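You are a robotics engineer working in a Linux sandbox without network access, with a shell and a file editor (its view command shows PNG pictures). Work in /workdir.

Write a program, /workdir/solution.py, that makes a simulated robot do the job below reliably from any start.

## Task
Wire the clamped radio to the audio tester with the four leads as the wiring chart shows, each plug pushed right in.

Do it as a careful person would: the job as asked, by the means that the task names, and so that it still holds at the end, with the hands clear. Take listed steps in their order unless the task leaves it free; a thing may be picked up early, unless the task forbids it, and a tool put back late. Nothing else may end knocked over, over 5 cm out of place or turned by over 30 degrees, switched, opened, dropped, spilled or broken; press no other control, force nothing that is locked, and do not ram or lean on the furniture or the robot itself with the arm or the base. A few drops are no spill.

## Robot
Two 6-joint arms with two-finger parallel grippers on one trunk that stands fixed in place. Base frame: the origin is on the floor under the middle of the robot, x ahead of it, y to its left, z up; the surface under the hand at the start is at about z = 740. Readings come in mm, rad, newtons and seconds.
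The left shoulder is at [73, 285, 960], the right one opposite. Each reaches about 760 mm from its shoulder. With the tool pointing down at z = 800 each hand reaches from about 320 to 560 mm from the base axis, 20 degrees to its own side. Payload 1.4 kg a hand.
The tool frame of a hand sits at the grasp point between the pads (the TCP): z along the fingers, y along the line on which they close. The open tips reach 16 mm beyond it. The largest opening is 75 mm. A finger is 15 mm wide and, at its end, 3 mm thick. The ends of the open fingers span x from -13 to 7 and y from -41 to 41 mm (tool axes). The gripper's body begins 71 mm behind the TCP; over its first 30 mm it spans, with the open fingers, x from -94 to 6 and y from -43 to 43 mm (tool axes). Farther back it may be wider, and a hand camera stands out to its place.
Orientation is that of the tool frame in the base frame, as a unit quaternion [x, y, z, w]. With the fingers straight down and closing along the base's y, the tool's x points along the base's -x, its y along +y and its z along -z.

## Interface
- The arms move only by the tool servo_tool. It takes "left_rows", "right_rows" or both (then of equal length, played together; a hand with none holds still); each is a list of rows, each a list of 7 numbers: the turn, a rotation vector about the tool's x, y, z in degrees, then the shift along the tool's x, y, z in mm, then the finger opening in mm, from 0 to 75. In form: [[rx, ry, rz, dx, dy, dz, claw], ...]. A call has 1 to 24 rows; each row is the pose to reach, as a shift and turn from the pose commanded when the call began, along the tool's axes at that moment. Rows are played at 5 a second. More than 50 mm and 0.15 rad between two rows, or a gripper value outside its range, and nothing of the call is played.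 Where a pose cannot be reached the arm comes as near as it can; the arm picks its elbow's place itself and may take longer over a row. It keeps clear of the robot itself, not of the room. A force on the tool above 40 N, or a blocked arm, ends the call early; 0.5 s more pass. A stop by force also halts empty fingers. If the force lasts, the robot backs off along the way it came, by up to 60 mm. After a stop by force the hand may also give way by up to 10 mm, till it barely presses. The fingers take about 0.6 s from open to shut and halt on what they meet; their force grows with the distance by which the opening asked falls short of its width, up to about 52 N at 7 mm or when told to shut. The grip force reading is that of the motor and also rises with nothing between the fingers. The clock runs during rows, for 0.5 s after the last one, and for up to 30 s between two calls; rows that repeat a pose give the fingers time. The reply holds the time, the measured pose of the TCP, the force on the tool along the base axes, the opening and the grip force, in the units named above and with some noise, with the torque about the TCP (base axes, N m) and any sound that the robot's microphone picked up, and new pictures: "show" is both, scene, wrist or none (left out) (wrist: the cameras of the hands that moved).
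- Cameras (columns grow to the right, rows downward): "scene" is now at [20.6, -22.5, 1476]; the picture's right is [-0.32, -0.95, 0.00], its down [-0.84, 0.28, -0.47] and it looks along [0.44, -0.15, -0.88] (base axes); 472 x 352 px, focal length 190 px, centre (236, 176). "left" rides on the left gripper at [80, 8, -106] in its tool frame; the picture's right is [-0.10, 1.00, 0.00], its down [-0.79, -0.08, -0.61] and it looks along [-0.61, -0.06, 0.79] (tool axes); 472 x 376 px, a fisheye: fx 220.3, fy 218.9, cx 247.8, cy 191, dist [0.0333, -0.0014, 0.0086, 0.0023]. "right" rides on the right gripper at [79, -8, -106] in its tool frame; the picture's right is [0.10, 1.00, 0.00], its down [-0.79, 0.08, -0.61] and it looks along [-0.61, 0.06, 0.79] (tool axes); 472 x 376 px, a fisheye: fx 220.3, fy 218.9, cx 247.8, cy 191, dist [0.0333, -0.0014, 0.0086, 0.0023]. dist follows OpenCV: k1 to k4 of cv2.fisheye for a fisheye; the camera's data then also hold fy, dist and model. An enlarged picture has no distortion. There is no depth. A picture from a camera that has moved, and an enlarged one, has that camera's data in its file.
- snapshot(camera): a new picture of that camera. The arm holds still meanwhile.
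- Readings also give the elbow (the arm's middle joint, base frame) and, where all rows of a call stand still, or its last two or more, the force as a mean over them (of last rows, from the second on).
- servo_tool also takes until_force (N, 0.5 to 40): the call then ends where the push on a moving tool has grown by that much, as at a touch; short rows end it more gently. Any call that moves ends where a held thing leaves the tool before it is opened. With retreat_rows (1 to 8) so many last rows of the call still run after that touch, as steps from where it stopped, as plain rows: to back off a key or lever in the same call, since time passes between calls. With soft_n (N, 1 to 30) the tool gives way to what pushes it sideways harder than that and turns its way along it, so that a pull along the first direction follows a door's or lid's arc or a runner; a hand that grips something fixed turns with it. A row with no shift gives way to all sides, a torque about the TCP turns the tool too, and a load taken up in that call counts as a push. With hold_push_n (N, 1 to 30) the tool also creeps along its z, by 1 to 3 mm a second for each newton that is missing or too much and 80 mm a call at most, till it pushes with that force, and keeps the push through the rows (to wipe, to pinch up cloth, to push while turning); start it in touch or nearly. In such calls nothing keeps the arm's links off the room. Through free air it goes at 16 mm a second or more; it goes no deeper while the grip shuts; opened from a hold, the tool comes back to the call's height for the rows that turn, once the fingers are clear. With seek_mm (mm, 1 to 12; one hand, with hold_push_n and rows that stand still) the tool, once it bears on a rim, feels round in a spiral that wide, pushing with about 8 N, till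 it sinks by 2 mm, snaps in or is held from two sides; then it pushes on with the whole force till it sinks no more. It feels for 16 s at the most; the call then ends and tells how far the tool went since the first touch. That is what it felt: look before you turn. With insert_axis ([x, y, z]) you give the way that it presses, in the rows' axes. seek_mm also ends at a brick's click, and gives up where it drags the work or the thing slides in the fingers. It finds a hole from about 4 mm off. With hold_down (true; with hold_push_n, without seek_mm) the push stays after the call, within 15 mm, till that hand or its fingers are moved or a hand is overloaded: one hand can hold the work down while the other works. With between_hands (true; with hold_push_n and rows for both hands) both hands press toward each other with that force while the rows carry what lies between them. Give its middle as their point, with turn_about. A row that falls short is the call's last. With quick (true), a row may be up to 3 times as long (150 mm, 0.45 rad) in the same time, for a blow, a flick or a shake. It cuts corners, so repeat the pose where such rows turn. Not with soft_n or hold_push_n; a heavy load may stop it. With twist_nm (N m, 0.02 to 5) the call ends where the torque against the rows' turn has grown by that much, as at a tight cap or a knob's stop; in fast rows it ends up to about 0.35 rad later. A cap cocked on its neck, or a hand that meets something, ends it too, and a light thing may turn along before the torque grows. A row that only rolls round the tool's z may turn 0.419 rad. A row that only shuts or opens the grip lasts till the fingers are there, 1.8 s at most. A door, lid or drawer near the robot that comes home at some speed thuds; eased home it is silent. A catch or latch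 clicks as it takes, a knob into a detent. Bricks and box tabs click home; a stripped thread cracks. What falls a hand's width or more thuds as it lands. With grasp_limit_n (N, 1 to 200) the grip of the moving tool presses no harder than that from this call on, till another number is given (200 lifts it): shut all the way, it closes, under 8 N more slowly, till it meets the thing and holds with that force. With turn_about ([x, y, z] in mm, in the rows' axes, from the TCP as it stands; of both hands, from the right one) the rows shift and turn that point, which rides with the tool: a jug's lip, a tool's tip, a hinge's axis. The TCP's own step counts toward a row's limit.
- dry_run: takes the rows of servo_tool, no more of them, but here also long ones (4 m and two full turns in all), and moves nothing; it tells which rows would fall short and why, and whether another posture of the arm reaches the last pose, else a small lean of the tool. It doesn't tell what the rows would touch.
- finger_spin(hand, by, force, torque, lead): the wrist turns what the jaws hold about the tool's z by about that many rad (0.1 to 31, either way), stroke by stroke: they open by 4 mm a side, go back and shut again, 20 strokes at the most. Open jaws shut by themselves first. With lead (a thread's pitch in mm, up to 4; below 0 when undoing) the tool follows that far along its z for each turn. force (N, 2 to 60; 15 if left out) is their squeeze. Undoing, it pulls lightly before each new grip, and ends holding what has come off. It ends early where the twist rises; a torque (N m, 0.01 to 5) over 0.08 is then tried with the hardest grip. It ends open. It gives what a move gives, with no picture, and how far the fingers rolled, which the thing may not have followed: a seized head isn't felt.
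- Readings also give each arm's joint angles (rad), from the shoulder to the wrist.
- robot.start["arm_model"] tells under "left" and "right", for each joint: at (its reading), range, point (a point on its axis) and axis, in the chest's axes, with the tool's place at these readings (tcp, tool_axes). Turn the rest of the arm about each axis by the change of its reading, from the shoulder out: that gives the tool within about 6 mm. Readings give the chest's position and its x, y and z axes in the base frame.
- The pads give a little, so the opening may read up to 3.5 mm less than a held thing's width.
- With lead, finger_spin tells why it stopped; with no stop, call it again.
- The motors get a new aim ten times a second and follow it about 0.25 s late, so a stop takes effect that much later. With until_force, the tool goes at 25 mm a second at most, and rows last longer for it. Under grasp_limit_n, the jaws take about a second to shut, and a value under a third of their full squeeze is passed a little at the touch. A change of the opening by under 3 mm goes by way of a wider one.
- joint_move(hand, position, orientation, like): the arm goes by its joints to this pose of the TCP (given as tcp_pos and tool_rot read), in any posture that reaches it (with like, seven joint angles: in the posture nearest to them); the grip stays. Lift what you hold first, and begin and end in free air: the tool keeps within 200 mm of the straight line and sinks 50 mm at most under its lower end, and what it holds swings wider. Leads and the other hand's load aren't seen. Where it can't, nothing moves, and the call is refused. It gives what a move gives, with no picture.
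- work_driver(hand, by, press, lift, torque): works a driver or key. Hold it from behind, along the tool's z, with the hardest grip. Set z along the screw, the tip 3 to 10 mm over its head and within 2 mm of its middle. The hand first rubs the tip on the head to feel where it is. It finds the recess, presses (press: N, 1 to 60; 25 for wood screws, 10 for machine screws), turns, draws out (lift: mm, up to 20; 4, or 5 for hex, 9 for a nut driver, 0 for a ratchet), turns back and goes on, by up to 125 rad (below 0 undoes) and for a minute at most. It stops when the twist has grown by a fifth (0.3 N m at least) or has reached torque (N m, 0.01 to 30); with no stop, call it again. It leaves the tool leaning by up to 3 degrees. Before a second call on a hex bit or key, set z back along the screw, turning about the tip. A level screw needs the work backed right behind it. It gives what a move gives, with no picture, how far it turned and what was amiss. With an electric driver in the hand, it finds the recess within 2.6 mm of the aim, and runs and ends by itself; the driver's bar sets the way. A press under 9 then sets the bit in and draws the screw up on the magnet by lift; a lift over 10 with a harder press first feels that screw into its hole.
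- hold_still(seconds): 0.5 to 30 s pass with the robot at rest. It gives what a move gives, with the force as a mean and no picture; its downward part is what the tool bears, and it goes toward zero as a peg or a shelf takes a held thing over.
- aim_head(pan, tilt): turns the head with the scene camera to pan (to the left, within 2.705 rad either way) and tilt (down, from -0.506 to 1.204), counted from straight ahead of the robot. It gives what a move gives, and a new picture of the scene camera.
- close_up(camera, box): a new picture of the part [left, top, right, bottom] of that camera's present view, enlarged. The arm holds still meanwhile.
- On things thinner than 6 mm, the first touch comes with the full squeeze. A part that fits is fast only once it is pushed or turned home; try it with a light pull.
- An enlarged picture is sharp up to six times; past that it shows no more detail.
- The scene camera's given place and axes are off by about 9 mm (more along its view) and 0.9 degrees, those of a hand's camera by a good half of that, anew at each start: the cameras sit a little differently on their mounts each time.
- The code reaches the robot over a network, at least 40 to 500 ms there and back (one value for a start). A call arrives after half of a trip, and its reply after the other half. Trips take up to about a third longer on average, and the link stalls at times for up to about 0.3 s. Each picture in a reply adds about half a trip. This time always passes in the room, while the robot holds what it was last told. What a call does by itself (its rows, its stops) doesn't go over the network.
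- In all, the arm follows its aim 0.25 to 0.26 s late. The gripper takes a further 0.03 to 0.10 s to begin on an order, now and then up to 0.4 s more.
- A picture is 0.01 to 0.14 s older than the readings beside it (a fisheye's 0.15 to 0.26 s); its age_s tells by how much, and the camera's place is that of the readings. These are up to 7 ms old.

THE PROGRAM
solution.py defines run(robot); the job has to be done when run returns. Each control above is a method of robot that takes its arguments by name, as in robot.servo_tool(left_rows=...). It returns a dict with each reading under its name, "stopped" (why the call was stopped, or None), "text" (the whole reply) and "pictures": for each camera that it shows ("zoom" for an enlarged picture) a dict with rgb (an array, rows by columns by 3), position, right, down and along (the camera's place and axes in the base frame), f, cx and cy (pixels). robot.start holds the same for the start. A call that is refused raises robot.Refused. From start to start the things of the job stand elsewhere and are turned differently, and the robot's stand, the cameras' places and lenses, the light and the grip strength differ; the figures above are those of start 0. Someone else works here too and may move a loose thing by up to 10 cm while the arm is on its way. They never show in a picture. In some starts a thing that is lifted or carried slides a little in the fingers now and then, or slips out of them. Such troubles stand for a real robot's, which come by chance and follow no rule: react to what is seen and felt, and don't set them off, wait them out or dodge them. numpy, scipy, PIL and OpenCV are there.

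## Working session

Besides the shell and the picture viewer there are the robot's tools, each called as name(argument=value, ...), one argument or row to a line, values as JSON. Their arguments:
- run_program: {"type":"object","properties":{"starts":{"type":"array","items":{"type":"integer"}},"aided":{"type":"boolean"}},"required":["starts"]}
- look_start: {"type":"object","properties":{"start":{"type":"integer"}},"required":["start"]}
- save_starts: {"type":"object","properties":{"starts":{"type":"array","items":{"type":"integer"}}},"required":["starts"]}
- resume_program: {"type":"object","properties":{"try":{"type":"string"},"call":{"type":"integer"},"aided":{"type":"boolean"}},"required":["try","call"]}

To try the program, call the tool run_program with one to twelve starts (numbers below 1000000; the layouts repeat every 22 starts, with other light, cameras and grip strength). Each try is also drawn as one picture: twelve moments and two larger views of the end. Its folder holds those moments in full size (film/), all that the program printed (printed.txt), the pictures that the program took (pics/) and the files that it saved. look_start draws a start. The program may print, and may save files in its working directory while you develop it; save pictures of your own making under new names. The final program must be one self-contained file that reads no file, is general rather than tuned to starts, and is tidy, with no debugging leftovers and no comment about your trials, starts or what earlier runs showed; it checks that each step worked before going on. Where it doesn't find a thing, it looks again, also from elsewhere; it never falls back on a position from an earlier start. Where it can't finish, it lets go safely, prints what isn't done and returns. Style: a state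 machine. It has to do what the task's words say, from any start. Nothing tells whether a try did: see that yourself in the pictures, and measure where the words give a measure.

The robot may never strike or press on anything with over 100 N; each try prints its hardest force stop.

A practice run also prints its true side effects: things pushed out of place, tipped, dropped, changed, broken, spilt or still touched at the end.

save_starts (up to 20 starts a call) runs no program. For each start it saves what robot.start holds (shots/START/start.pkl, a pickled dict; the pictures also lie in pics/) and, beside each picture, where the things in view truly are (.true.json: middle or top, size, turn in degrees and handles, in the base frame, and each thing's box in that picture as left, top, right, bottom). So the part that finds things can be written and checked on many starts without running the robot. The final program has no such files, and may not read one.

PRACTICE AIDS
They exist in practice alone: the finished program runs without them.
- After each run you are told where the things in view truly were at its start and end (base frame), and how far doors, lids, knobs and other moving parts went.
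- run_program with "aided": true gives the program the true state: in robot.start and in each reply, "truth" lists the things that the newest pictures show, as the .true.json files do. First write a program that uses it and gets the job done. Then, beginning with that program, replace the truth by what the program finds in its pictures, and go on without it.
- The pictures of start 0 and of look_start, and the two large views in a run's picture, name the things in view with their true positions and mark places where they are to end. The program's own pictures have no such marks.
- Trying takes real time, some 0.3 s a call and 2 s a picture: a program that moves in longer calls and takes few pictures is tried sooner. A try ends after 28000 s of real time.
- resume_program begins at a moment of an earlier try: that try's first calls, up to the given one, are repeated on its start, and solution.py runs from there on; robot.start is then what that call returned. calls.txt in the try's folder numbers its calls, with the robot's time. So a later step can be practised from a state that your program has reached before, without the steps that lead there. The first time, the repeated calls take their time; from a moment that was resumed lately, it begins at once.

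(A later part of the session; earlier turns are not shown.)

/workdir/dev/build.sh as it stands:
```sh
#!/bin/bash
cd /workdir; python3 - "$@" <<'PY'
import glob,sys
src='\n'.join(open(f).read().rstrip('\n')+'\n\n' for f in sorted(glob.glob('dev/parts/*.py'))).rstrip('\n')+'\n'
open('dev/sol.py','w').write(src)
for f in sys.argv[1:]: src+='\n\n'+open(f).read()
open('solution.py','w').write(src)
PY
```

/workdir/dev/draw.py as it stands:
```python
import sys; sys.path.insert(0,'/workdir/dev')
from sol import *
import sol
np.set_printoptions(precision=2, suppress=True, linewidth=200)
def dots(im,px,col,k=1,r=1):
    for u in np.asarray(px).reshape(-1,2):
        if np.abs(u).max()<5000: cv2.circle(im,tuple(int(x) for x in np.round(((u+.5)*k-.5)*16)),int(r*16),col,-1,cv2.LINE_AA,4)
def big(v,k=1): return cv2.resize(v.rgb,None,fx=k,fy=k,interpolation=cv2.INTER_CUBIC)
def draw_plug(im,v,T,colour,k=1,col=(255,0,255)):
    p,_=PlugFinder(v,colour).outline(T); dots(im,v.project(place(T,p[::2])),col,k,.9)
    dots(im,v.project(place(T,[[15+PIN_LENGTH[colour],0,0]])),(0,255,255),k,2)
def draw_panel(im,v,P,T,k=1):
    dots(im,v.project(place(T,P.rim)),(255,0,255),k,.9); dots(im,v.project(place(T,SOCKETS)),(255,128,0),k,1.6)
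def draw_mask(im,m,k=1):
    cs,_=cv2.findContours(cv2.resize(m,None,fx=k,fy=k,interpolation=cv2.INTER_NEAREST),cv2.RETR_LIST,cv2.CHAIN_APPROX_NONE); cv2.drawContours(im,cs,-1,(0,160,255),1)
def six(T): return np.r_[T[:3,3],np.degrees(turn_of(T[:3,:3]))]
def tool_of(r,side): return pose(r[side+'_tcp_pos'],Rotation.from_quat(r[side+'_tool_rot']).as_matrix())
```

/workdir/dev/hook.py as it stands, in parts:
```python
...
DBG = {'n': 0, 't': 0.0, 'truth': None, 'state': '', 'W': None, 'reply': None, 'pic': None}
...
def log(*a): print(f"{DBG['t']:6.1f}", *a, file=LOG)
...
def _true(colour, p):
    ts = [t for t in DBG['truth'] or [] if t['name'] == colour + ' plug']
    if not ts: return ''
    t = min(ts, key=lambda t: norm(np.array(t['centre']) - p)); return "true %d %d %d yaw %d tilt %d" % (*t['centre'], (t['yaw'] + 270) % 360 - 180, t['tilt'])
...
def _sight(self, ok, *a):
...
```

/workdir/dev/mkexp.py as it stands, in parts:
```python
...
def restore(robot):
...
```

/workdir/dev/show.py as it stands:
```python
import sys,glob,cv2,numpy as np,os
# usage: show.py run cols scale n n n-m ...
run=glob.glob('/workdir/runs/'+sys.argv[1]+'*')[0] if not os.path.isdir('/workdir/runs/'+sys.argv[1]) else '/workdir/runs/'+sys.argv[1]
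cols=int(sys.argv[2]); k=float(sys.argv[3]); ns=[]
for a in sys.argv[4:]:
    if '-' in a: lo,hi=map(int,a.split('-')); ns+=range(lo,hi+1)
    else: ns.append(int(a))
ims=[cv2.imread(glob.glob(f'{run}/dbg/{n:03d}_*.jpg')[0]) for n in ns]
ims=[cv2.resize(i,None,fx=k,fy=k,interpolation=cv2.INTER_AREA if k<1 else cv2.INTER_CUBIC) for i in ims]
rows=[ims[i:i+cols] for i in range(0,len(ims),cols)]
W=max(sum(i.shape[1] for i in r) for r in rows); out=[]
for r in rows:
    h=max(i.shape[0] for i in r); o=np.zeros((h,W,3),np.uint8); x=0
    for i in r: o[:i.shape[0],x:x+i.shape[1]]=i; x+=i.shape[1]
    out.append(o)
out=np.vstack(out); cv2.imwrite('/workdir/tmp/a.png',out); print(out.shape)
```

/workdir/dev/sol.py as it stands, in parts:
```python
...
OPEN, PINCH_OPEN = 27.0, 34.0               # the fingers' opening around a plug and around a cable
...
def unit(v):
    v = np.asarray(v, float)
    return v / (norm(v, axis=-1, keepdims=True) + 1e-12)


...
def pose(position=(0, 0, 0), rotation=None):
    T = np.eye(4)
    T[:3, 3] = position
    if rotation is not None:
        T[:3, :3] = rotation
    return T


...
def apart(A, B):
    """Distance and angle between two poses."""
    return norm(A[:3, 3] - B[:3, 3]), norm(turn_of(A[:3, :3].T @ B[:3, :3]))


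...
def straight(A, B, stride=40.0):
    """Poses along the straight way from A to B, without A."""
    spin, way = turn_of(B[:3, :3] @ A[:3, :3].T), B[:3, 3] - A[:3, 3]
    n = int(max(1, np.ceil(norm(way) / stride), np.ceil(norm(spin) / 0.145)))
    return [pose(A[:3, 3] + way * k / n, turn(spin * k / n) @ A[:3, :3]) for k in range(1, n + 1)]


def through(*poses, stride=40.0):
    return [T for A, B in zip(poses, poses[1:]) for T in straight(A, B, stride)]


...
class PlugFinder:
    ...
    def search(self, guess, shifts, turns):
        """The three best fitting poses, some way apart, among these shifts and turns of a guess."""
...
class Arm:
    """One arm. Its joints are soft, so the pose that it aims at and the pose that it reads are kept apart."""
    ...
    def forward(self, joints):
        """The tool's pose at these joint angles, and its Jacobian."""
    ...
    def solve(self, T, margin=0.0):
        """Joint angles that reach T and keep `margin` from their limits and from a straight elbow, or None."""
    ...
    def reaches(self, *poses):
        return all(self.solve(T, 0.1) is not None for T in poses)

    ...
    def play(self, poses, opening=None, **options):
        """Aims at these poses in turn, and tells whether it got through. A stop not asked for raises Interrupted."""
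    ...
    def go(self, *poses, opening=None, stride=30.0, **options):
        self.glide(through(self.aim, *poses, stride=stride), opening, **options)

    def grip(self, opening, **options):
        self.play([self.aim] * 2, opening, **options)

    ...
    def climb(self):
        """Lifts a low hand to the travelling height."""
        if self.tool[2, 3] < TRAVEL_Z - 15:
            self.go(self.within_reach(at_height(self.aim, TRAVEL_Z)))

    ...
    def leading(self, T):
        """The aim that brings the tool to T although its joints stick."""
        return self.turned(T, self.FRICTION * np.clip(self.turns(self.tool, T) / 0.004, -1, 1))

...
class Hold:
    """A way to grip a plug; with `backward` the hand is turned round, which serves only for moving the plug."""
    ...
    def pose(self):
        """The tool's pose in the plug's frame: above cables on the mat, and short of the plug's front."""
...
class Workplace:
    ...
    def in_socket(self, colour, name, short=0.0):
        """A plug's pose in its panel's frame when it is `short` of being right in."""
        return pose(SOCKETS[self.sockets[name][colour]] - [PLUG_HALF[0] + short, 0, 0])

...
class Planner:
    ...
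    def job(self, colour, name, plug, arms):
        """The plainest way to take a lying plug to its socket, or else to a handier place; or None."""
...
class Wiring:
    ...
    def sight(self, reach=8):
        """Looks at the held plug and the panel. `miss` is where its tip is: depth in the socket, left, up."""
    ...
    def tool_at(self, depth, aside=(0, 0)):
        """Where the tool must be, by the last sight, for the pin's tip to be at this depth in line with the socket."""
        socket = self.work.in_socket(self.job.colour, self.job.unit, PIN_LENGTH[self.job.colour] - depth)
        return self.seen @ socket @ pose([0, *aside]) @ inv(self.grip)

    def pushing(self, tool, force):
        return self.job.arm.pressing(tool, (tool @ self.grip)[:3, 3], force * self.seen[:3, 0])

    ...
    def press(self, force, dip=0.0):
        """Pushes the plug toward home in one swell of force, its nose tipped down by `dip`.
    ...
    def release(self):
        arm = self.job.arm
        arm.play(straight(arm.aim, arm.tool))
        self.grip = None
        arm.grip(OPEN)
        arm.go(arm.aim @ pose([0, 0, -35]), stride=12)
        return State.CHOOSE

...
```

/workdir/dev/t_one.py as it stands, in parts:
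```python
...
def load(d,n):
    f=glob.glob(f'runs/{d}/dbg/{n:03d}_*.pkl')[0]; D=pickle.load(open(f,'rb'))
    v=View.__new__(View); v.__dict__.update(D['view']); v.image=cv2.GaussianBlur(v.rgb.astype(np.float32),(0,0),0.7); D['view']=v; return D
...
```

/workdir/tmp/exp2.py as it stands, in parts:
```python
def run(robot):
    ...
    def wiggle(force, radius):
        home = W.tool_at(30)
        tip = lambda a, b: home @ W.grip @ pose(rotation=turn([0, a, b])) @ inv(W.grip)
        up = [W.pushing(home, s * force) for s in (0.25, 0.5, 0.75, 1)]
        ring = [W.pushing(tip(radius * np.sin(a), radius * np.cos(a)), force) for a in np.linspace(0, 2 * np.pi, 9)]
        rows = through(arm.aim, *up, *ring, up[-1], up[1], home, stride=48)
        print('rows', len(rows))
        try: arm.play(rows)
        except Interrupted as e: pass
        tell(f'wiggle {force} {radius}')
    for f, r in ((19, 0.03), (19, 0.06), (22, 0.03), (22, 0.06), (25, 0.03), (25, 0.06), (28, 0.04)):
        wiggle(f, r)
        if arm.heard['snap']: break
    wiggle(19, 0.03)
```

View /workdir/tmp/a.png

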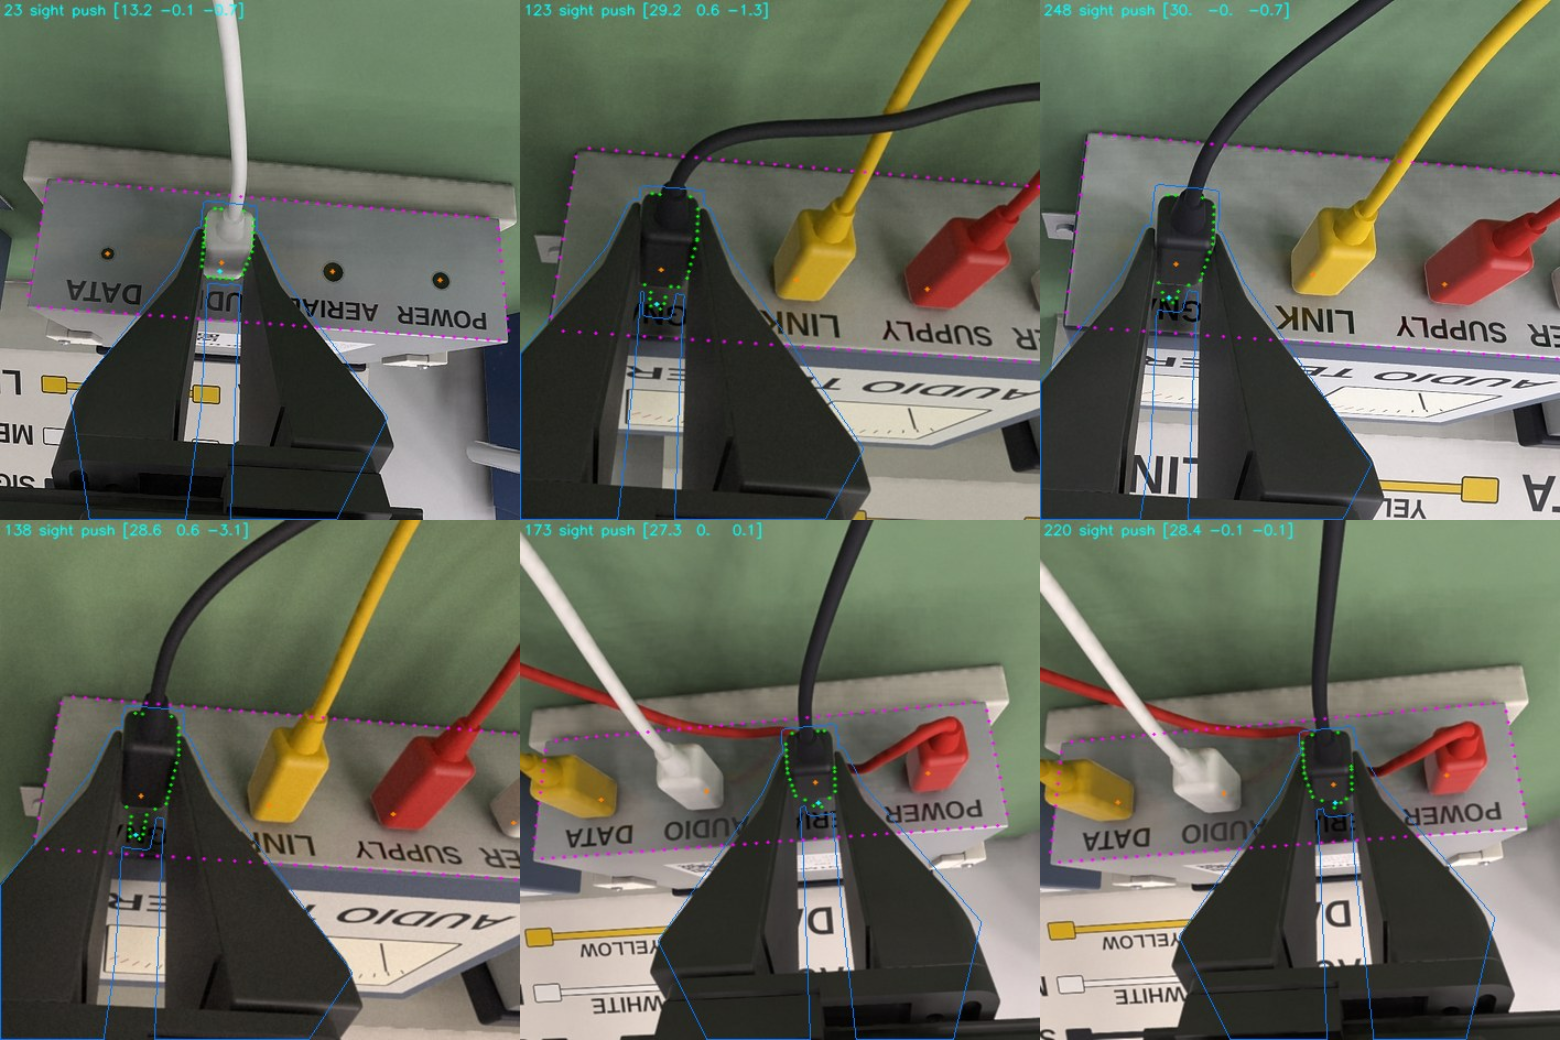

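```bash
cd /workdir; cat > dev/t_sock.py <<'EOF'
import glob,re,sys,numpy as np,collections
R=collections.defaultdict(list)
for d in sorted(sum((glob.glob(f'runs/{b}_start*') for b in sys.argv[1:]),[])):
    cur=None
    for l in open(d+'/log.txt').read().splitlines():
        if 'JOB' in l and 'tug' not in l and 'None' not in l: job=re.search(r'JOB (\w+) (\w+) -> (\w+).*lean (\d+) roll (-?\d+)',l).groups()
        m=re.search(r'\[(\d+)\] miss \[(.*?)\] tilt \[(.*?)\] true (\S+) (\S+) (\S+) yaw (\S+) tilt (\S+)',l)
        if m:
            last=m
            if cur is not None: cur['n']+=1
        if l.endswith('PUSH'): cur=dict(n=0,snap=None,B=0)
        if cur is not None:
            if 'heard snap' in l and cur['snap'] is None: cur['snap']=cur['n']
            if 'blocked' in l: cur['B']+=1
            if l.endswith('RELEASE') or l.endswith('BACK_OFF'):
                x,y=float(last.group(4)),float(last.group(5)); full={'black':447,'red':437,'white':439,'yellow':439}[job[0]]+(50 if x>465 else 0)
                R[(job[0]=='black',job[1],x>465,int(round(y/40)*40))].append((cur['snap'],cur['B']/cur['n'],x-full,l.endswith('RELEASE'))); cur=None
for k in sorted(R):
    A=R[k]; print(k,len(A),'first',sum(a[0]==0 for a in A),'none',sum(a[0] is None for a in A),'blocked %.2f'%np.mean([a[1] for a in A]),'short',dict(collections.Counter(int(a[2]) for a in A if a[3])))
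EOF
python3 dev/t_sock.py 030 031 034
cd dev; python3 - <<'EOF'
from t_track import *
import sol
class R: start=pickle.load(open('/workdir/shots/332/start.pkl','rb'))
for side,run,n in (('right','034_start332',108),('right','034_start339',134),('right','034_start350',247),('left','034_start350',140)):
    arm=sol.Arm(R,side); p=pickle.load(open(f'/workdir/runs/{run}/dbg/{n:03d}_sight.pkl','rb'))
    T=p['tool']; q=arm.solve(T); print(run,'q',np.round(q,2).tolist())
    for f in (19,25):
        F=f*p['T'][:3,0]; pt=(T@p['grip'])[:3,3]
        tq=arm.forward(q)[1].T@np.r_[F,np.cross(pt-T[:3,3],F)]; print('  f',f,'torques',np.round(tq/1000,2).tolist(),'cmd',np.round(q+tq/arm.STIFFNESS,2).tolist())
print(arm.limits.tolist())
EOF
```

```text
(False, 'left', False, -40) 2 first 0 none 0 blocked 0.00 short {0: 2}
(False, 'left', False, 0) 1 first 0 none 0 blocked 0.00 short {0: 1}
(False, 'left', False, 40) 1 first 1 none 0 blocked 0.00 short {0: 1}
(False, 'left', False, 120) 1 first 1 none 0 blocked 0.00 short {-1: 1}
(False, 'left', True, 0) 1 first 1 none 0 blocked 0.00 short {0: 1}
(False, 'left', True, 40) 1 first 0 none 0 blocked 0.00 short {0: 1}
(False, 'left', True, 80) 1 first 1 none 0 blocked 0.00 short {0: 1}
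(False, 'left', True, 120) 2 first 2 none 0 blocked 0.00 short {-1: 1, 0: 1}
(False, 'left', True, 160) 1 first 1 none 0 blocked 0.00 short {0: 1}
(False, 'right', False, -320) 6 first 6 none 0 blocked 0.00 short {0: 6}
(False, 'right', False, -280) 11 first 11 none 0 blocked 0.00 short {-1: 5, 0: 6}
(False, 'right', False, -240) 20 first 18 none 0 blocked 0.03 short {0: 16, -1: 4}
(False, 'right', False, -200) 14 first 13 none 0 blocked 0.02 short {-1: 5, 0: 9}
(False, 'right', False, -160) 11 first 8 none 2 blocked 0.00 short {0: 9}
(False, 'right', False, -120) 6 first 3 none 0 blocked 0.06 short {0: 6}
(False, 'right', False, -80) 11 first 9 none 0 blocked 0.00 short {0: 11}
(False, 'right', False, -40) 12 first 8 none 0 blocked 0.00 short {0: 12}
(False, 'right', False, 0) 15 first 11 none 1 blocked 0.00 short {0: 13, -1: 1}
(False, 'right', False, 40) 4 first 4 none 0 blocked 0.00 short {-1: 2, 0: 2}
(False, 'right', False, 120) 8 first 6 none 0 blocked 0.00 short {0: 6, -1: 2}
(False, 'right', True, -400) 8 first 8 none 0 blocked 0.00 short {0: 8}
(False, 'right', True, -320) 11 first 11 none 0 blocked 0.00 short {0: 6, -1: 5}
(False, 'right', True, -280) 13 first 13 none 0 blocked 0.00 short {0: 12, -1: 1}
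(False, 'right', True, -240) 7 first 7 none 0 blocked 0.00 short {0: 5, -1: 2}
(False, 'right', True, -200) 5 first 5 none 0 blocked 0.00 short {0: 3, -1: 2}
(False, 'right', True, -160) 16 first 4 none 6 blocked 0.06 short {0: 10}
(False, 'right', True, -120) 12 first 7 none 0 blocked 0.08 short {0: 12}
(False, 'right', True, -80) 6 first 4 none 0 blocked 0.08 short {0: 6}
(False, 'right', True, -40) 12 first 10 none 0 blocked 0.00 short {0: 7, -1: 5}
(False, 'right', True, 0) 4 first 3 none 0 blocked 0.00 short {0: 4}
(False, 'right', True, 40) 2 first 2 none 0 blocked 0.00 short {-1: 1, 0: 1}
(True, 'left', False, -40) 5 first 4 none 0 blocked 0.00 short {0: 5}
(True, 'left', False, 0) 5 first 5 none 0 blocked 0.00 short {0: 5}
(True, 'left', False, 80) 9 first 4 none 0 blocked 0.00 short {0: 9}
(True, 'left', True, -80) 6 first 4 none 0 blocked 0.00 short {0: 6}
(True, 'left', True, -40) 2 first 2 none 0 blocked 0.00 short {0: 2}
(True, 'left', True, 0) 2 first 0 none 0 blocked 0.00 short {0: 2}
(True, 'left', True, 80) 7 first 1 none 5 blocked 0.00 short {0: 1, -1: 1}
(True, 'left', True, 120) 1 first 1 none 0 blocked 0.00 short {0: 1}
(True, 'right', False, -360) 8 first 5 none 2 blocked 0.23 short {0: 6}
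(True, 'right', False, -320) 7 first 4 none 2 blocked 0.17 short {0: 4, -2: 1}
(True, 'right', False, -280) 11 first 5 none 2 blocked 0.34 short {0: 9}
(True, 'right', False, -40) 1 first 1 none 0 blocked 0.00 short {0: 1}
(True, 'right', True, -440) 8 first 5 none 0 blocked 0.10 short {0: 8}
(True, 'right', True, -360) 6 first 2 none 3 blocked 0.33 short {0: 3}
(True, 'right', True, -320) 2 first 2 none 0 blocked 0.00 short {0: 2}
(True, 'right', True, -280) 2 first 1 none 0 blocked 0.00 short {0: 1, -2: 1}
(True, 'right', True, -240) 1 first 1 none 0 blocked 0.00 short {0: 1}
(True, 'right', True, -80) 2 first 1 none 0 blocked 0.00 short {0: 2}
(True, 'right', True, -40) 1 first 1 none 0 blocked 0.00 short {0: 1}
034_start332 q [-0.06, 0.34, 2.28, -0.01, 1.54, -0.13]
  f 19 torques [0.89, -3.35, -8.04, -4.58, -0.43, 0.01] cmd [-0.05, 0.29, 2.18, -0.47, 1.5, -0.13]
  f 25 torques [1.17, -4.41, -10.58, -6.02, -0.57, 0.01] cmd [-0.05, 0.28, 2.15, -0.61, 1.49, -0.13]
034_start339 q [0.08, 0.39, 2.13, 0.22, 1.6, 0.07]
  f 19 torques [-0.52, -3.65, -8.15, -4.83, 0.26, 0.0] cmd [0.07, 0.35, 2.02, -0.26, 1.62, 0.07]
  f 25 torques [-0.69, -4.81, -10.72, -6.36, 0.34, 0.0] cmd [0.07, 0.33, 1.99, -0.41, 1.63, 0.07]
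034_start350 q [0.1, 0.45, 2.07, 0.04, 1.65, 0.02]
  f 19 torques [-0.24, -3.54, -7.93, -4.63, 0.08, -0.01] cmd [0.09, 0.41, 1.97, -0.42, 1.66, 0.02]
  f 25 torques [-0.32, -4.66, -10.44, -6.1, 0.11, -0.01] cmd [0.09, 0.4, 1.94, -0.57, 1.66, 0.02]
034_start350 q [0.57, 0.69, 1.77, 0.14, 1.89, 0.48]
  f 19 torques [-4.35, -2.56, -5.97, -3.71, 1.49, 0.0] cmd [0.52, 0.65, 1.7, -0.23, 2.04, 0.48]
  f 25 torques [-5.73, -3.37, -7.86, -4.88, 1.96, 0.01] cmd [0.5, 0.64, 1.67, -0.35, 2.09, 0.48]
[[-2.58309, 3.01942], [-1.53589, 2.05949], [0.03491, 3.05433], [-1.53589, 1.53589], [0.03491, 3.10669], [-2.05949, 2.05949]]
```

```bash
cd /workdir; grep -n " 664.[0-9] s" runs/034_start332/calls.txt; grep "\[13[23]\] miss" runs/034_start339/log.txt | cut -c1-60; grep "\[24[45]\] miss" runs/034_start350/log.txt | cut -c1-60; grep " 106[67].[0-9] s" runs/034_start350/calls.txt; grep " 69[0-9].[0-9] s" runs/034_start339/calls.txt; sed -n 91,323p dev/parts/60_plan.py
```

```text
395:395 664.5 s servo_tool
396:396 664.7 s close_up
 698.5   [132] miss [-5.6 -0.3  2.4] tilt [ 0.2 -0.1  0.1] t
 701.9   [133] miss [ 9.7  0.  -0.6] tilt [0.1 1.  0.1] true
1064.3   [244] miss [-5.7  1.7  1.7] tilt [0.3 0.2 0.3] true
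1067.5   [245] miss [12.1  0.4  0.3] tilt [0.1 0.5 0. ] true
711 1067.5 s servo_tool
712 1067.7 s close_up
411 690.2 s servo_tool
412 690.5 s close_up
413 692.0 s servo_tool
414 692.2 s close_up
415 694.0 s hold_still
416 694.3 s close_up
417 696.7 s servo_tool
418 696.9 s close_up
419 698.5 s servo_tool
420 698.8 s close_up
class Planner:
    """Chooses the next step from one layout."""
    HOLDS = sorted((Hold(*np.radians([lean, roll]), backward) for roll in range(-21, 22, 7) for lean, backward in
                    [*product((0, 10), (False, True)), *product(range(20, 46, 5), [False])]), key=lambda hold: hold.cost)

    def __init__(self, work, layout, arms):
        self.work, self.layout, self.arms = work, layout, arms
        self.loose = {colour: self.likely(colour) for colour in COLOURS}

    def likely(self, colour):
        """The poses of a lead's loose plugs, as far as they are seen."""
        found = [(score - 0.15 * sum(job.colour == colour and apart(T, job.plug)[0] < 12 for job in self.work.phantoms), T)
                 for score, T in self.layout.plugs(colour)]
        found = [T for score, T in sorted(found, key=lambda item: -item[0]) if score > self.layout.LIKELY]
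        return found[:sum((colour, name) not in self.work.seated for name in UNITS)]

    def open_ends(self):
        """For each end that is not in its socket: its colour, its unit and where its plug lies, or None."""
        middle = np.mean([panel.pose[1, 3] for panel in self.work.panels.values()])
        for colour in COLOURS:
            names = [name for name in UNITS if (colour, name) not in self.work.seated]
            plugs = sorted(self.loose[colour], key=lambda T: -T[1, 3])
            if len(plugs) == 1 and plugs[0][1, 3] < middle:
                names.reverse()
            pairing = product if colour == "black" else zip             # the long lead reaches either way round
            yield from ((colour, name, plug) for name, plug in pairing(names, (plugs + [None, None])[:len(names)]))

    def choose(self):
        """The cheapest step that brings an open end nearer to its socket, or None."""
        best = None
        for urgency, colour, name, plug in sorted(((self.urgency(*end), *end) for end in self.open_ends()), key=lambda e: e[0]):
            if best is not None and best.cost <= urgency:
                break
            step = next(filter(None, self.steps(colour, name, plug)), None)
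            if step is not None:
                step.cost += urgency
                best = step if best is None or step.cost < best.cost else best
        return best

    def steps(self, colour, name, plug):
        """The ways to bring an end nearer to its socket, the best first; None for each that cannot be had."""
        anchor = self.work.anchor(colour)
        others = [anchor] if anchor is not None else [T[:3, 3] for T in self.loose[colour] if T is not plug]
        if plug is not None:
            strand = self.layout.strand(colour, place(plug, [-12, 0, 0]))
            if self.remote(plug):
                yield self.tug(colour, name, *strand, others)
            if self.work.fumbles[colour, name] < 2:
                yield self.job(colour, name, plug, self.arms)
            if not self.remote(plug):
                yield self.tug(colour, name, *strand, others)
        if others:
            points, along = self.layout.strand(colour, others[0])
            yield self.tug(colour, name, points, along.max(initial=0) - along, others, cost=2 + 7 * (plug is not None))
        else:
            yield self.tug(colour, name, *self.layout.strand(colour), others)

    def remote(self, plug):
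        """Whether a plug is out of sight or lies far back, so that it had better be drawn forward by its cable."""
        return plug is None or plug[0, 3] > self.work.face_x + 110

    def overhang(self, colour, plug):
        """How far back a plug's cable falls over the bench's left edge, from 0 to 1.

        The hinder strand of a hanging loop is taken first, or the loop may hook round the corner."""
        bench = self.work.bench
        points = [] if plug is None else self.layout.strand(colour, place(plug, [-12, 0, 0]))[0]
        return ramp(points[-1, 0] - bench.front, 0, 150) if len(points) and points[-1, 1] > bench.left - 25 else 0.0

    def urgency(self, colour, name, plug):
        """Least for plugs near the panels and for a lead that is half done; the long black one comes last.

        An end waits while its cable would hang down from the socket onto another lead's plug."""
        cost = 0.8 * self.work.failures[colour, name]
        if colour == "black":
            return cost + 45 - 5 * self.remote(plug) + 6 * (name == "tester") - 4.5 * self.overhang(colour, plug)
        below = inv(self.work.socket(colour, name))
        cost += 10 * any(box_gap(place(below, T[:3, 3])[:2], (-115, 0), (15, 0)) < 36
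                         for other in COLOURS if other not in (colour, "black") for T in self.loose[other])
        if plug is not None and plug[0, 3] < self.work.face_x:
            ys = [panel.pose[1, 3] for panel in self.work.panels.values()]
            away = box_gap(plug[:2, 3], (self.work.face_x, min(ys) - 80), (np.inf, max(ys) + 80))
            cost -= 4 * ramp(away, 220, 60) + 8 * ramp(away, 100, 40)
        return cost + 16 - 4 * (self.work.anchor(colour) is not None)

    def usable(self, colour):
        """The holds for a plug; the black one's long pin must stay in the camera's view."""
        return [hold for hold in self.HOLDS if colour != "black" or hold.lean < 0.65]

    def holds(self, arm, plug, among):
        """Those of the holds with which an arm can grip a lying plug, with their costs."""
        for hold in among:
            tool = plug @ hold.pose
            clearance = min(self.work.clearance(arm, tool), 12)
            if clearance > 0 and arm.reaches(tool, shifted(tool, [0, 0, HOVER + 20])):
                yield hold.cost + (12 - clearance) / 6 + self.work.awkwardness(arm, tool), hold

    def pushing_holds(self, arm, colour, name):
        """The holds with which an arm can push a plug into its socket."""
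        able = {hold for hold in self.usable(colour) if hold.pushes and not hold.roll and arm.reaches(
            *(self.work.socket(colour, name, short) @ hold.pose for short in (-8, 90)))}
        return [hold for hold in self.HOLDS if hold.upright in able]

    def job(self, colour, name, plug, arms):
        """The plainest way to take a lying plug to its socket, or else to a handier place; or None."""
        room = self.layout.room(colour)
        covered = 1.5 * ramp(self.layout.at(room, place(plug, corners([-12, -4, 4, 12], [0], [0]))).min(), 9, 4)
        pushing = {arm: self.pushing_holds(arm, colour, name) for arm in self.arms}
        options = []
        for arm in arms:
            stretch = ramp(norm((self.work.socket(colour, name)[:3, 3] - arm.pivots[0])[:2]), 450, 620)
            options += [(cost + stretch, True, arm, hold) for cost, hold in islice(self.holds(arm, plug, pushing[arm]), 8)]
        if min((option[0] for option in options), default=np.inf) > 3:
            options += [(cost + 2.5, False, arm, hold) for arm in arms
                        for cost, hold in islice(self.holds(arm, plug, self.usable(colour)), 10)]
        tried = set()
        for cost, direct, arm, hold in sorted(options, key=lambda option: option[0]):
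            if (direct, arm, hold.upright) not in tried:
                tried.add((direct, arm, hold.upright))
                spot = None if direct else self.relay_spot(colour, name, plug, arm, hold.upright, pushing)
                if direct or spot is not None:
                    return Job(0.5 * cost + covered, colour, name, arm, plug, hold, spot)
        return None

    def squared(self, job, roll):
        """The job with the hand rolled, as far as it can be, to a plug that its cable has twisted up onto an edge."""
        rolled = replace(job.hold, roll=float(np.clip(roll, -0.37, 0.37)))
        if abs(roll) > 0.25 and abs(roll - job.hold.roll) > 0.33 and any(self.holds(job.arm, job.plug, [rolled])):
            return replace(job, hold=rolled)
        return job

    def unhandiness(self, T, room):
        """How badly a plug would lie at T for picking it up."""
        return (2 * ramp(self.layout.at(room, place(T, corners([-20, 0, 20], [0], [0]))).min(), 40, 8)
                + 3 * ramp(self.work.gaps(T[None, :3, 3])[0], 75, 20) + 4 * ramp(T[0, 3], 420, 720)
                + 3 * ramp(self.work.bench.inside(T[:3, 3]), 85, 10) + 3 * ramp(abs(heading(T)), 1.6, 2.3))

    def places(self, colour, name, plug):
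        """Points on the mat before the units to which a plug's cable reaches."""
        bench, anchor, socket = self.work.bench, self.work.anchor(colour), self.work.socket(colour, name)[:3, 3]
        points = corners(np.arange(bench.front + 55, self.work.face_x - 50, 22),
                         np.arange(bench.right + 60, bench.left - 60, 25), [PLUG_Z])
        if anchor is None:
            return points
        return points[norm(points - anchor, axis=1) < max(norm(plug[:3, 3] - anchor), norm(socket - anchor) + 20)]

    def spare_spot(self, colour, name, plug):
        """A free place on the mat near a held plug, to lay it down."""
        room = self.layout.room(None)
        spots = [level_pose(point, heading(plug)) for point in self.places(colour, name, plug)
                 if point[0] < self.work.face_x - 85]
        return min(spots, key=lambda T: self.unhandiness(T, room) + norm((T - plug)[:2, 3]) / 70)

    def relay_spot(self, colour, name, plug, giver, hold, pushing):
        """A free place on the mat where an arm can lay a plug down for one of the pushing holds, or None."""
        room, socket = self.layout.room(None), self.work.socket(colour, name)[:3, 3]
        takers = [arm for arm in self.arms if pushing[arm]]
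        spots = [level_pose(point, yaw) for point in self.places(colour, name, plug) for yaw in (0, 0.6, -0.6, 1.3, -1.3)
                 if norm((point - giver.pivots[0])[:2]) < 600 and any(norm((point - arm.pivots[0])[:2]) < 590 for arm in takers)]
        costs = [self.unhandiness(T, room) + 0.3 * abs(heading(T)) + norm(T[:3, 3] - socket) / 400 for T in spots]
        best, least = None, np.inf
        for k in np.argsort(costs)[:300]:
            tool = spots[k] @ hold.pose
            if costs[k] < least and self.work.clearance(giver, tool) > 8 and giver.reaches(tool):
                for arm in takers:
                    beyond = shifted(spots[k], 25 * unit((tool[:3, 3] - arm.pivots[0]) * [1, 1, 0]))
                    for cost, _ in islice(self.holds(arm, beyond, pushing[arm][:12]), 1):
                        best, least = (spots[k], costs[k] + cost) if costs[k] + cost < least else (best, least)
        return best

    def tug(self, colour, name, points, along, others, cost=2.0):
        """A pull at a strand of cable that draws its plug forward, or None.

        `along` counts from the end that leads to the plug; `others` is where the lead's other plug is, if known."""
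        if not len(points):
            return None
        anchor, end = self.work.anchor(colour), points[along.argmin()]
        room, crowd = self.layout.room(colour), self.layout.at(self.layout.crowd(colour), points)
        costs = np.abs(along - 75) / 150 + 8 * ramp(self.layout.at(room, points), 36, 8) ** 2
        free = (along > 30) & (along < 400) & (crowd < 1.35 * np.median(crowd))
        tethers = np.full(len(points), np.inf)
        if anchor is not None:
            free &= norm(points - anchor, axis=1) > 85
            tethers = np.maximum(norm(points - anchor, axis=1), 0.8 * (along.max() - along))
        best, least = None, np.inf
        for k in sorted(np.nonzero(free)[0][::2], key=lambda k: costs[k]):
            for arm in self.arms if costs[k] < least else []:
                for grip, pinch in sorted(self.pinches(arm, cable_pose(points, points[k])), key=lambda option: option[0])[:1]:
                    for rest, pull in self.pulls(pinch, end, along[k], room, others, tethers[k]):
                        if costs[k] + grip + rest < least and self.can_pull(arm, pinch, pull):
                            best, least = Tug(cost, colour, name, arm, pinch, pull), costs[k] + grip + rest
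        return best

    def pinches(self, arm, cable):
        """The tool's poses in which an arm can pinch a cable, with their costs."""
        outward = (cable[:3, 3] - arm.pivots[0])[:2]
        about = np.pi * (cable[:2, 0] @ outward < 0)
        for askew, lean in product((0, 0.4, -0.4, 0.8, -0.8), (0.0, 0.25)):
            pinch = cable @ pose([0, 0, 8.5], turn([0, 0, about + askew]) @ leaning(lean))
            clearance = min(self.work.clearance(arm, pinch, PINCH_OPEN), 12)
            if (norm(outward) < 620 and clearance > 1 and arm.reaches(pinch, shifted(pinch, [0, 0, 90]))
                    and arm.unsteadiness(pinch) < 0.5):
                yield 1.5 * abs(askew) + lean + (12 - clearance) / 10 + self.work.awkwardness(arm, pinch), pinch

    def pulls(self, pinch, end, trailing, room, others, tether):
        """Shifts of a pinched cable, within `tether` of its other end, with their costs, the least first.

        The fingers should not cross another lead, and the trailing end should come to lie well and by itself."""
        options = []
        for angle, length in product(np.radians(np.arange(0, 360, 20)), (70, 110, 150, 200)):
            pull = length * np.array([np.cos(angle), np.sin(angle), 0])
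            path, tail = np.linspace(0, 1, 11)[:, None] * pull + pinch[:3, 3] * [1, 1, 0], end * [1, 1, 0]
            slack = max(norm(tail - path[0]), 0.9 * trailing)
            for hand in path:
                tail = hand + unit(tail - hand) * min(slack, norm(tail - hand))
            rest = level_pose(tail + [0, 0, PLUG_Z], np.arctan2(*(tail - hand)[1::-1]))
            if (norm((tail - end)[:2]) > 32 + trailing / 7 and self.work.bench.inside(hand) > 30
                    and all(norm((hand - other)[:2]) < tether for other in others)):
                crossing = ramp(self.layout.at(room, path[2:]).min(), 32, 12)
                crowding = sum(ramp(norm((tail - other)[:2]), 95, 35) for other in others)
                options.append((self.unhandiness(rest, room) + length / 300 + 4 * (crossing + crowding), pull))
        return sorted(options, key=lambda option: option[0])[:25]

    def can_pull(self, arm, pinch, pull):
        stops = [shifted(pinch, pull * share) for share in (0.25, 0.5, 0.75, 1)]
        return all(self.work.clearance(arm, T, PINCH_OPEN) > 1 for T in stops) and arm.reaches(*stops[1::2])


def cable_pose(points, near):
    """A level pose on the cable that these points cover, next to `near` and with x along the cable."""
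    points = points[norm(points - points[norm(points - near, axis=1).argmin()], axis=1) < 14]
    way = np.linalg.svd(points - points.mean(0), full_matrices=False)[2][0]
    return level_pose([*points.mean(0)[:2], PLUG_Z], np.arctan2(way[1], way[0]))
```

```bash
cd /workdir; cat > tmp/exp3.py <<'EOF'
def run(robot):
    W, arm = restore(robot)
    def tell(tag):
        r = DBG['reply']; W.sight(); print(tag, 'snap', arm.heard['snap'], (r['stopped'] or '')[:50], 'miss', W.miss, 'gap', arm.gap, _true(W.job.colour, (arm.tool @ W.grip)[:3, 3]))
    def regrip(lean):
        length = 30; depth = min(W.miss[0], length - 3 * (not W.snapped))
        arm.play(straight(arm.aim, arm.tool)); arm.grip(OPEN); tell('opened')
        W.grip = inv(Hold(lean).pose)
        print('reach', arm.reaches(W.tool_at(depth)))
        for _ in range(4):
            arm.go(arm.leading(W.tool_at(depth)), stride=5); tell('moved')
            if (np.abs(W.miss - [depth, 0, 0]) < [2.5, 2.5, 1.5]).all(): break
        held = inv(arm.tool) @ W.seen @ W.work.in_socket(*W.end, length - depth)
        along, across = unit(held[:3, 0] * [1, 0, 1]), [0, np.sign(held[1, 1]), 0]
        W.grip = pose(held[:3, 3] * [1, 0, 1], np.column_stack([along, across, np.cross(along, across)]))
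        arm.grip(0, grasp_limit_n=10); arm.grip(0, grasp_limit_n=200); tell('shut')
    tell('start'); W.press(19); tell('plain')
    regrip(0.85)
    for f in (19, 19, 22):
        W.press(f); tell(f'press {f}')
    W.release(); arm.climb(); W.sight(); 
EOF
python3 dev/mkexp.py 034_start332 332 106 right tmp/exp3.py
```

```text
2207168
```

resume_program(
  try="034_start332",
  call=395,
  aided=true,
)

```text
start 332: the program crashed; ended at 665 s after 1 calls; force stops 0; side effects: wire black lead b is still touched; picture: runs/038_start332/film.png
truly, at the start (base frame, mm): black lead middle [365.0, 266.0, 737.0]; black plug middle [538.0, 225.0, 747.0], turned -114.0 degrees; black plug middle [514.0, 170.0, 747.0], turned -113.0 degrees; red lead middle [284.0, -184.0, 743.0]; red plug middle [264.0, 69.0, 747.0], turned 4.0 degrees; red plug middle [303.0, -438.0, 747.0], turned -176.0 degrees; yellow lead middle [379.0, -231.0, 743.0]; yellow plug middle [336.0, -18.0, 747.0], turned 11.0 degrees; yellow plug middle [417.0, -444.0, 747.0], turned -176.0 degrees; white lead middle [398.0, -205.0, 744.0]; white plug middle [411.0, -33.0, 747.0], turned 0.0 degrees; white plug middle [361.0, -372.0, 747.0], turned 164.0 degrees
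truly, at the end (base frame, mm): black lead middle [321.0, -152.0, 766.0]; black plug middle [447.0, 11.0, 786.0], turned -90.0 degrees; black plug middle [423.0, -323.0, 789.0], turned -90.0 degrees; red lead middle [327.0, -102.0, 760.0]; red plug middle [437.0, 53.0, 786.0], turned -90.0 degrees; red plug middle [436.0, -239.0, 785.0], turned -90.0 degrees; yellow lead middle [339.0, -168.0, 761.0]; yellow plug middle [439.0, -73.0, 786.0], turned -90.0 degrees; yellow plug middle [439.0, -281.0, 786.0], turned -90.0 degrees; white lead middle [358.0, -125.0, 766.0]; white plug middle [439.0, -31.0, 786.0], turned -89.0 degrees; white plug middle [439.0, -197.0, 786.0], turned -90.0 degrees; wiring chart middle [755.0, -69.0, 913.0], turned -80.0 degrees
Traceback (most recent call last):
  File "solution.py", line 2087, in run
    tell('start'); W.press(19); tell('plain')
    ~~~~^^^^^^^^^
  File "solution.py", line 2074, in tell
    r = DBG['reply']; W.sight(); print(tag, 'snap', arm.heard['snap'], (r['stopped'] or '')[:50], 'miss', W.miss, 'gap', arm.gap, _true(W.job.colour, (arm.tool @ W.grip)[:3, 3]))
                                                                        ~^^^^^^^^^^^
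TypeError: 'NoneType' object is not subscriptable
```

```bash
cd /workdir; sed -i "s/r = DBG\['reply'\]; W.sight()/r = DBG['reply'] or {'stopped': None}; W.sight()/" tmp/exp3.py; python3 dev/mkexp.py 034_start332 332 106 right tmp/exp3.py
```

```text
2207168
```

resume_program(
  try="034_start332",
  call=395,
  aided=true,
)

```text
start 332: the program crashed; ended at 697 s after 25 calls; force stops 0; side effects: none; picture: runs/039_start332/film.png
truly, at the start (base frame, mm): black lead middle [365.0, 266.0, 737.0]; black plug middle [538.0, 225.0, 747.0], turned -114.0 degrees; black plug middle [514.0, 170.0, 747.0], turned -113.0 degrees; red lead middle [284.0, -184.0, 743.0]; red plug middle [264.0, 69.0, 747.0], turned 4.0 degrees; red plug middle [303.0, -438.0, 747.0], turned -176.0 degrees; yellow lead middle [379.0, -231.0, 743.0]; yellow plug middle [336.0, -18.0, 747.0], turned 11.0 degrees; yellow plug middle [417.0, -444.0, 747.0], turned -176.0 degrees; white lead middle [398.0, -205.0, 744.0]; white plug middle [411.0, -33.0, 747.0], turned 0.0 degrees; white plug middle [361.0, -372.0, 747.0], turned 164.0 degrees
truly, at the end (base frame, mm): black lead middle [328.0, -155.0, 766.0]; black plug middle [447.0, 11.0, 786.0], turned -90.0 degrees; black plug middle [441.0, -323.0, 786.0], turned -90.0 degrees; red lead middle [327.0, -101.0, 760.0]; red plug middle [437.0, 53.0, 786.0], turned -90.0 degrees; red plug middle [436.0, -239.0, 785.0], turned -90.0 degrees; yellow lead middle [339.0, -168.0, 760.0]; yellow plug middle [439.0, -73.0, 786.0], turned -90.0 degrees; yellow plug middle [439.0, -281.0, 786.0], turned -90.0 degrees; white lead middle [358.0, -125.0, 766.0]; white plug middle [439.0, -31.0, 786.0],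 turned -89.0 degrees; white plug middle [439.0, -197.0, 786.0], turned -90.0 degrees; wiring chart middle [755.0, -69.0, 913.0], turned -80.0 degrees
start snap 0  miss [13.2  0.4  0. ] gap 14.0 true 423 -323 789 yaw 0 tilt 85
plain snap 0  miss [19.5  0.1 -0.7] gap 14.0 true 429 -323 789 yaw 0 tilt 84
opened snap 0  miss [19.6  0.9 -0.6] gap 27.0 true 428 -323 785 yaw 0 tilt 91
reach True
moved snap 0  miss [22.5  0.8  4. ] gap 27.0 true 428 -323 785 yaw 0 tilt 91
moved snap 0  miss [21.5 -1.9  4. ] gap 27.0 true 428 -323 785 yaw 0 tilt 91
moved snap 0  miss [20.3  0.3  1.4] gap 27.0 true 428 -323 785 yaw 0 tilt 91
shut snap 0  miss [19.2  0.4 -1.2] gap 14.0 true 428 -323 786 yaw 0 tilt 91
press 19 snap 0  miss [30.   0.2  0.5] gap 14.0 true 439 -323 786 yaw 1 tilt 90
press 19 snap 0  miss [30.8  0.3  0.1] gap 14.0 true 440 -323 786 yaw 1 tilt 89
press 22 snap 0  miss [32.4  0.4  1.1] gap 14.0 true 441 -323 786 yaw 0 tilt 89
Traceback (most recent call last):
  File "solution.py", line 2091, in run
    W.release(); arm.climb(); W.sight();
                              ~~~~~~~^^
  File "solution.py", line 1936, in g
    r = f(self, *a, **k)
  File "solution.py", line 1499, in sight
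    panel, plug = self.work.panels[name], arm.tool @ self.grip
                                          ~~~~~~~~~^~~~~~~~~~~
ValueError: matmul: Input operand 1 does not have enough dimensions (has 0, gufunc core with signature (n?,k),(k,m?)->(n?,m?) requires 1)
```

```bash
cd /workdir; grep "\[10[3-9]\]\|\[11[0-9]\]\|\[12[0-9]\]\|\[13[0-2]\]" runs/034_start332/log.txt | cut -c1-140; python3 dev/show.py 039_start332 3 1.05 2 3 6 7 8 10
```

```text
 655.5   [103] hand  q 0.56 0.64 at [ 330.5 -323.8  827.7] -1 rel [-4.9  0.6  1.2 -0.   1.  -0. ] [-6.7  2.4] true 335 -323 830 yaw -5 tilt 
 657.2   [104] miss [-27.9  -1.2   4.7] tilt [ 2.3  0.7 -2.7] true 381 -323 793 yaw -2 tilt 85
 659.5   [105] miss [-16.3   0.9   1.7] tilt [ 0.4 -0.1 -0.5] true 393 -322 790 yaw 0 tilt 85
 661.1   [106] miss [-6.3  1.8  1.3] tilt [ 0.3 -0.2  0.1] true 403 -322 790 yaw 1 tilt 85
 664.5   [107] miss [13.2  0.6  0.3] tilt [-0.3  0.1 -0.1] true 423 -323 789 yaw 0 tilt 85
 668.8   [108] miss [21.7  0.7 -0.9] tilt [0.  0.9 0. ] true 431 -323 789 yaw 0 tilt 84
 672.2   [109] miss [25.1  0.5  0.4] tilt [ 0.3 -2.1 -0.1] true 435 -323 787 yaw 0 tilt 87
 676.6   [110] miss [25.2  1.  -2.4] tilt [-0.1  0.8 -0.2] true 435 -323 787 yaw 0 tilt 87
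 680.0   [111] miss [31.   0.9  3.8] tilt [ 0.3 -6.8  0.2] true 440 -323 787 yaw 1 tilt 88
 683.5   [112] miss [30.1  0.5 -4.6] tilt [-0.6  4.3 -0.1] true 440 -323 787 yaw 0 tilt 87
 687.2   [113] hand  q 0.57 0.72 at [ 328.1 -322.5  821.6] 1 rel [-7.3  0.6  1.6  0.   0.6  0.1] [-9.1  2.8] true 335 -321 823 yaw -4 tilt 6
 689.1   [114] miss [-30.9  -4.1   1.2] tilt [ 2.   1.  -2.9] true 380 -326 789 yaw -3 tilt 88
 691.3   [115] miss [-16.4  -0.2   2.8] tilt [-0.2 -0.2  0.2] true 395 -324 790 yaw 1 tilt 89
 692.9   [116] miss [-6.1 -0.1  3.5] tilt [-0.2 -0.1 -0.2] true 406 -324 792 yaw 0 tilt 89
 696.3   [117] miss [10.2  0.6 -1.5] tilt [-0.1  1.1  0.1] true 422 -323 788 yaw 0 tilt 88
 700.5   [118] miss [27.5  0.8 -1.8] tilt [-0.1 -0.1 -0.1] true 439 -323 787 yaw 0 tilt 89
 705.0   [119] miss [30.4  0.5 -0.8] tilt [ 0.5 -0.7 -0.2] true 442 -323 787 yaw 0 tilt 87
 709.5   [120] miss [29.9  0.5 -1.9] tilt [ 0.3  1.4 -0.5] true 441 -323 787 yaw 0 tilt 88
 712.9   [121] miss [32.1  0.6  3.9] tilt [ 0.9 -6.2  0.2] true 443 -323 787 yaw 1 tilt 89
 716.2   [122] miss [28.9  0.4 -1.5] tilt [ 0.1  3.8 -0.7] true 442 -323 787 yaw 0 tilt 86
 719.7   [123] hand  q 0.68 0.79 at [ 332.3 -323.5  818. ] 0 rel [-4.8  0.5 -0.7  0.   0.9  0.1] [-6.6  0.5] true 338 -322 820 yaw -3 tilt 6
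 721.6   [124] miss [-33.3  -1.8  -1.2] tilt [ 2.2  1.3 -3.1] true 377 -323 788 yaw -2 tilt 88
 723.9   [125] miss [-15.7   0.4   0.4] tilt [ 0.4 -0.1 -0.2] true 395 -324 788 yaw 1 tilt 89
 725.5   [126] miss [-6.   2.  -0.6] tilt [-0.2 -0.1  0.4] true 405 -323 788 yaw 1 tilt 89
 728.9   [127] miss [13.9  0.4 -1.9] tilt [-0.2  0.3 -0. ] true 424 -323 787 yaw 0 tilt 89
 733.2   [128] miss [31.7  0.2 -2. ] tilt [-0.1 -0.5 -0.1] true 442 -323 786 yaw 0 tilt 89
 737.6   [129] miss [33.4  0.7 -0.7] tilt [ 0.5 -1.2 -0.4] true 444 -323 787 yaw 0 tilt 87
 742.0   [130] miss [32.7  0.4 -1.7] tilt [ 0.3  0.1 -0.5] true 443 -323 787 yaw 0 tilt 88
 745.5   [131] miss [34.2  0.3  4. ] tilt [ 0.5 -6.6  0.1] true 445 -323 787 yaw 1 tilt 89
 749.8   [132] miss [34.8  0.2  1.6] tilt [-0.1 -2.8 -0.5] true 445 -323 787 yaw 0 tilt 87
(992, 1488, 3)
```

View /workdir/tmp/a.png

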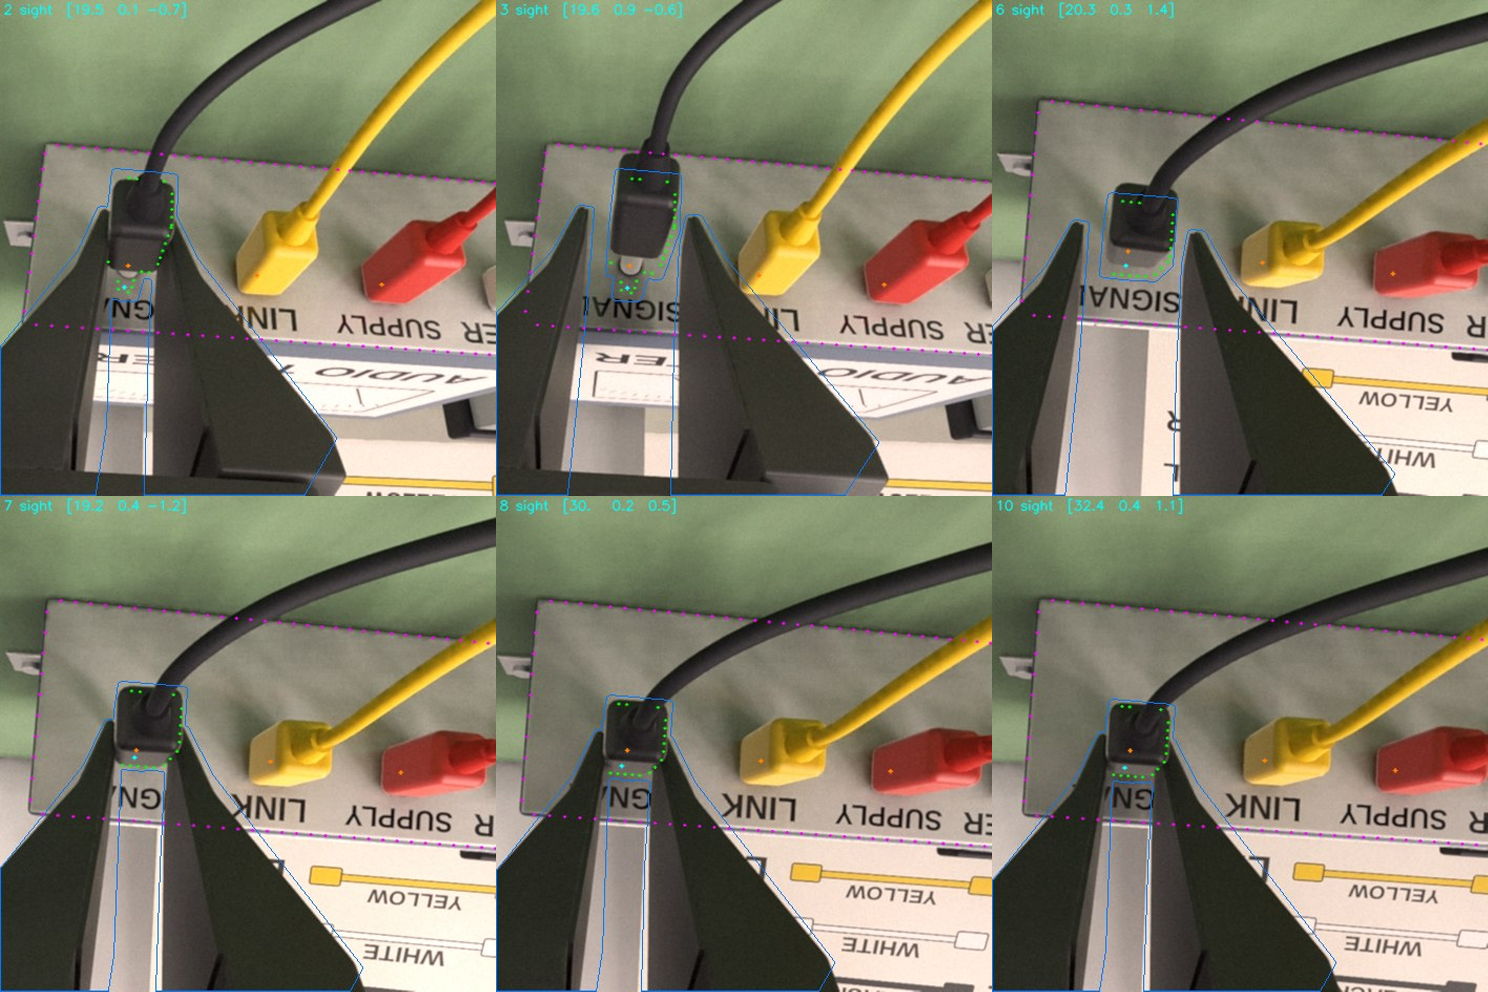

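```bash
cd /workdir; python3 - <<'EOF'
s=open('tmp/exp3.py').read()
s=s[:s.index("    for f in (19, 19, 22):")]+'''    home = W.tool_at(30)
    for f in (4, 8, 11, 14, 16):
        T = W.pushing(home, f)
        try: arm.play(through(arm.aim, T, stride=30) + [T, T])
        except Interrupted as e: pass
        print('F', DBG['reply'][arm.side + '_force'], 'lag', np.round(apart(arm.tool, T), 2).tolist(), 'jlag', np.round(arm.solve(T) - arm.joints, 3).tolist()); tell(f'hold {f}')
    for f in (19, 22, 25, 28, 31):
        W.press(f); tell(f'press {f}')
        if W.snapped: break
    for f in (19, 22, 25):
        W.press(f); tell(f'home {f}')
'''
open('tmp/exp4.py','w').write(s)
EOF
python3 dev/mkexp.py 034_start332 332 106 right tmp/exp4.py
```

```text
2207168
```

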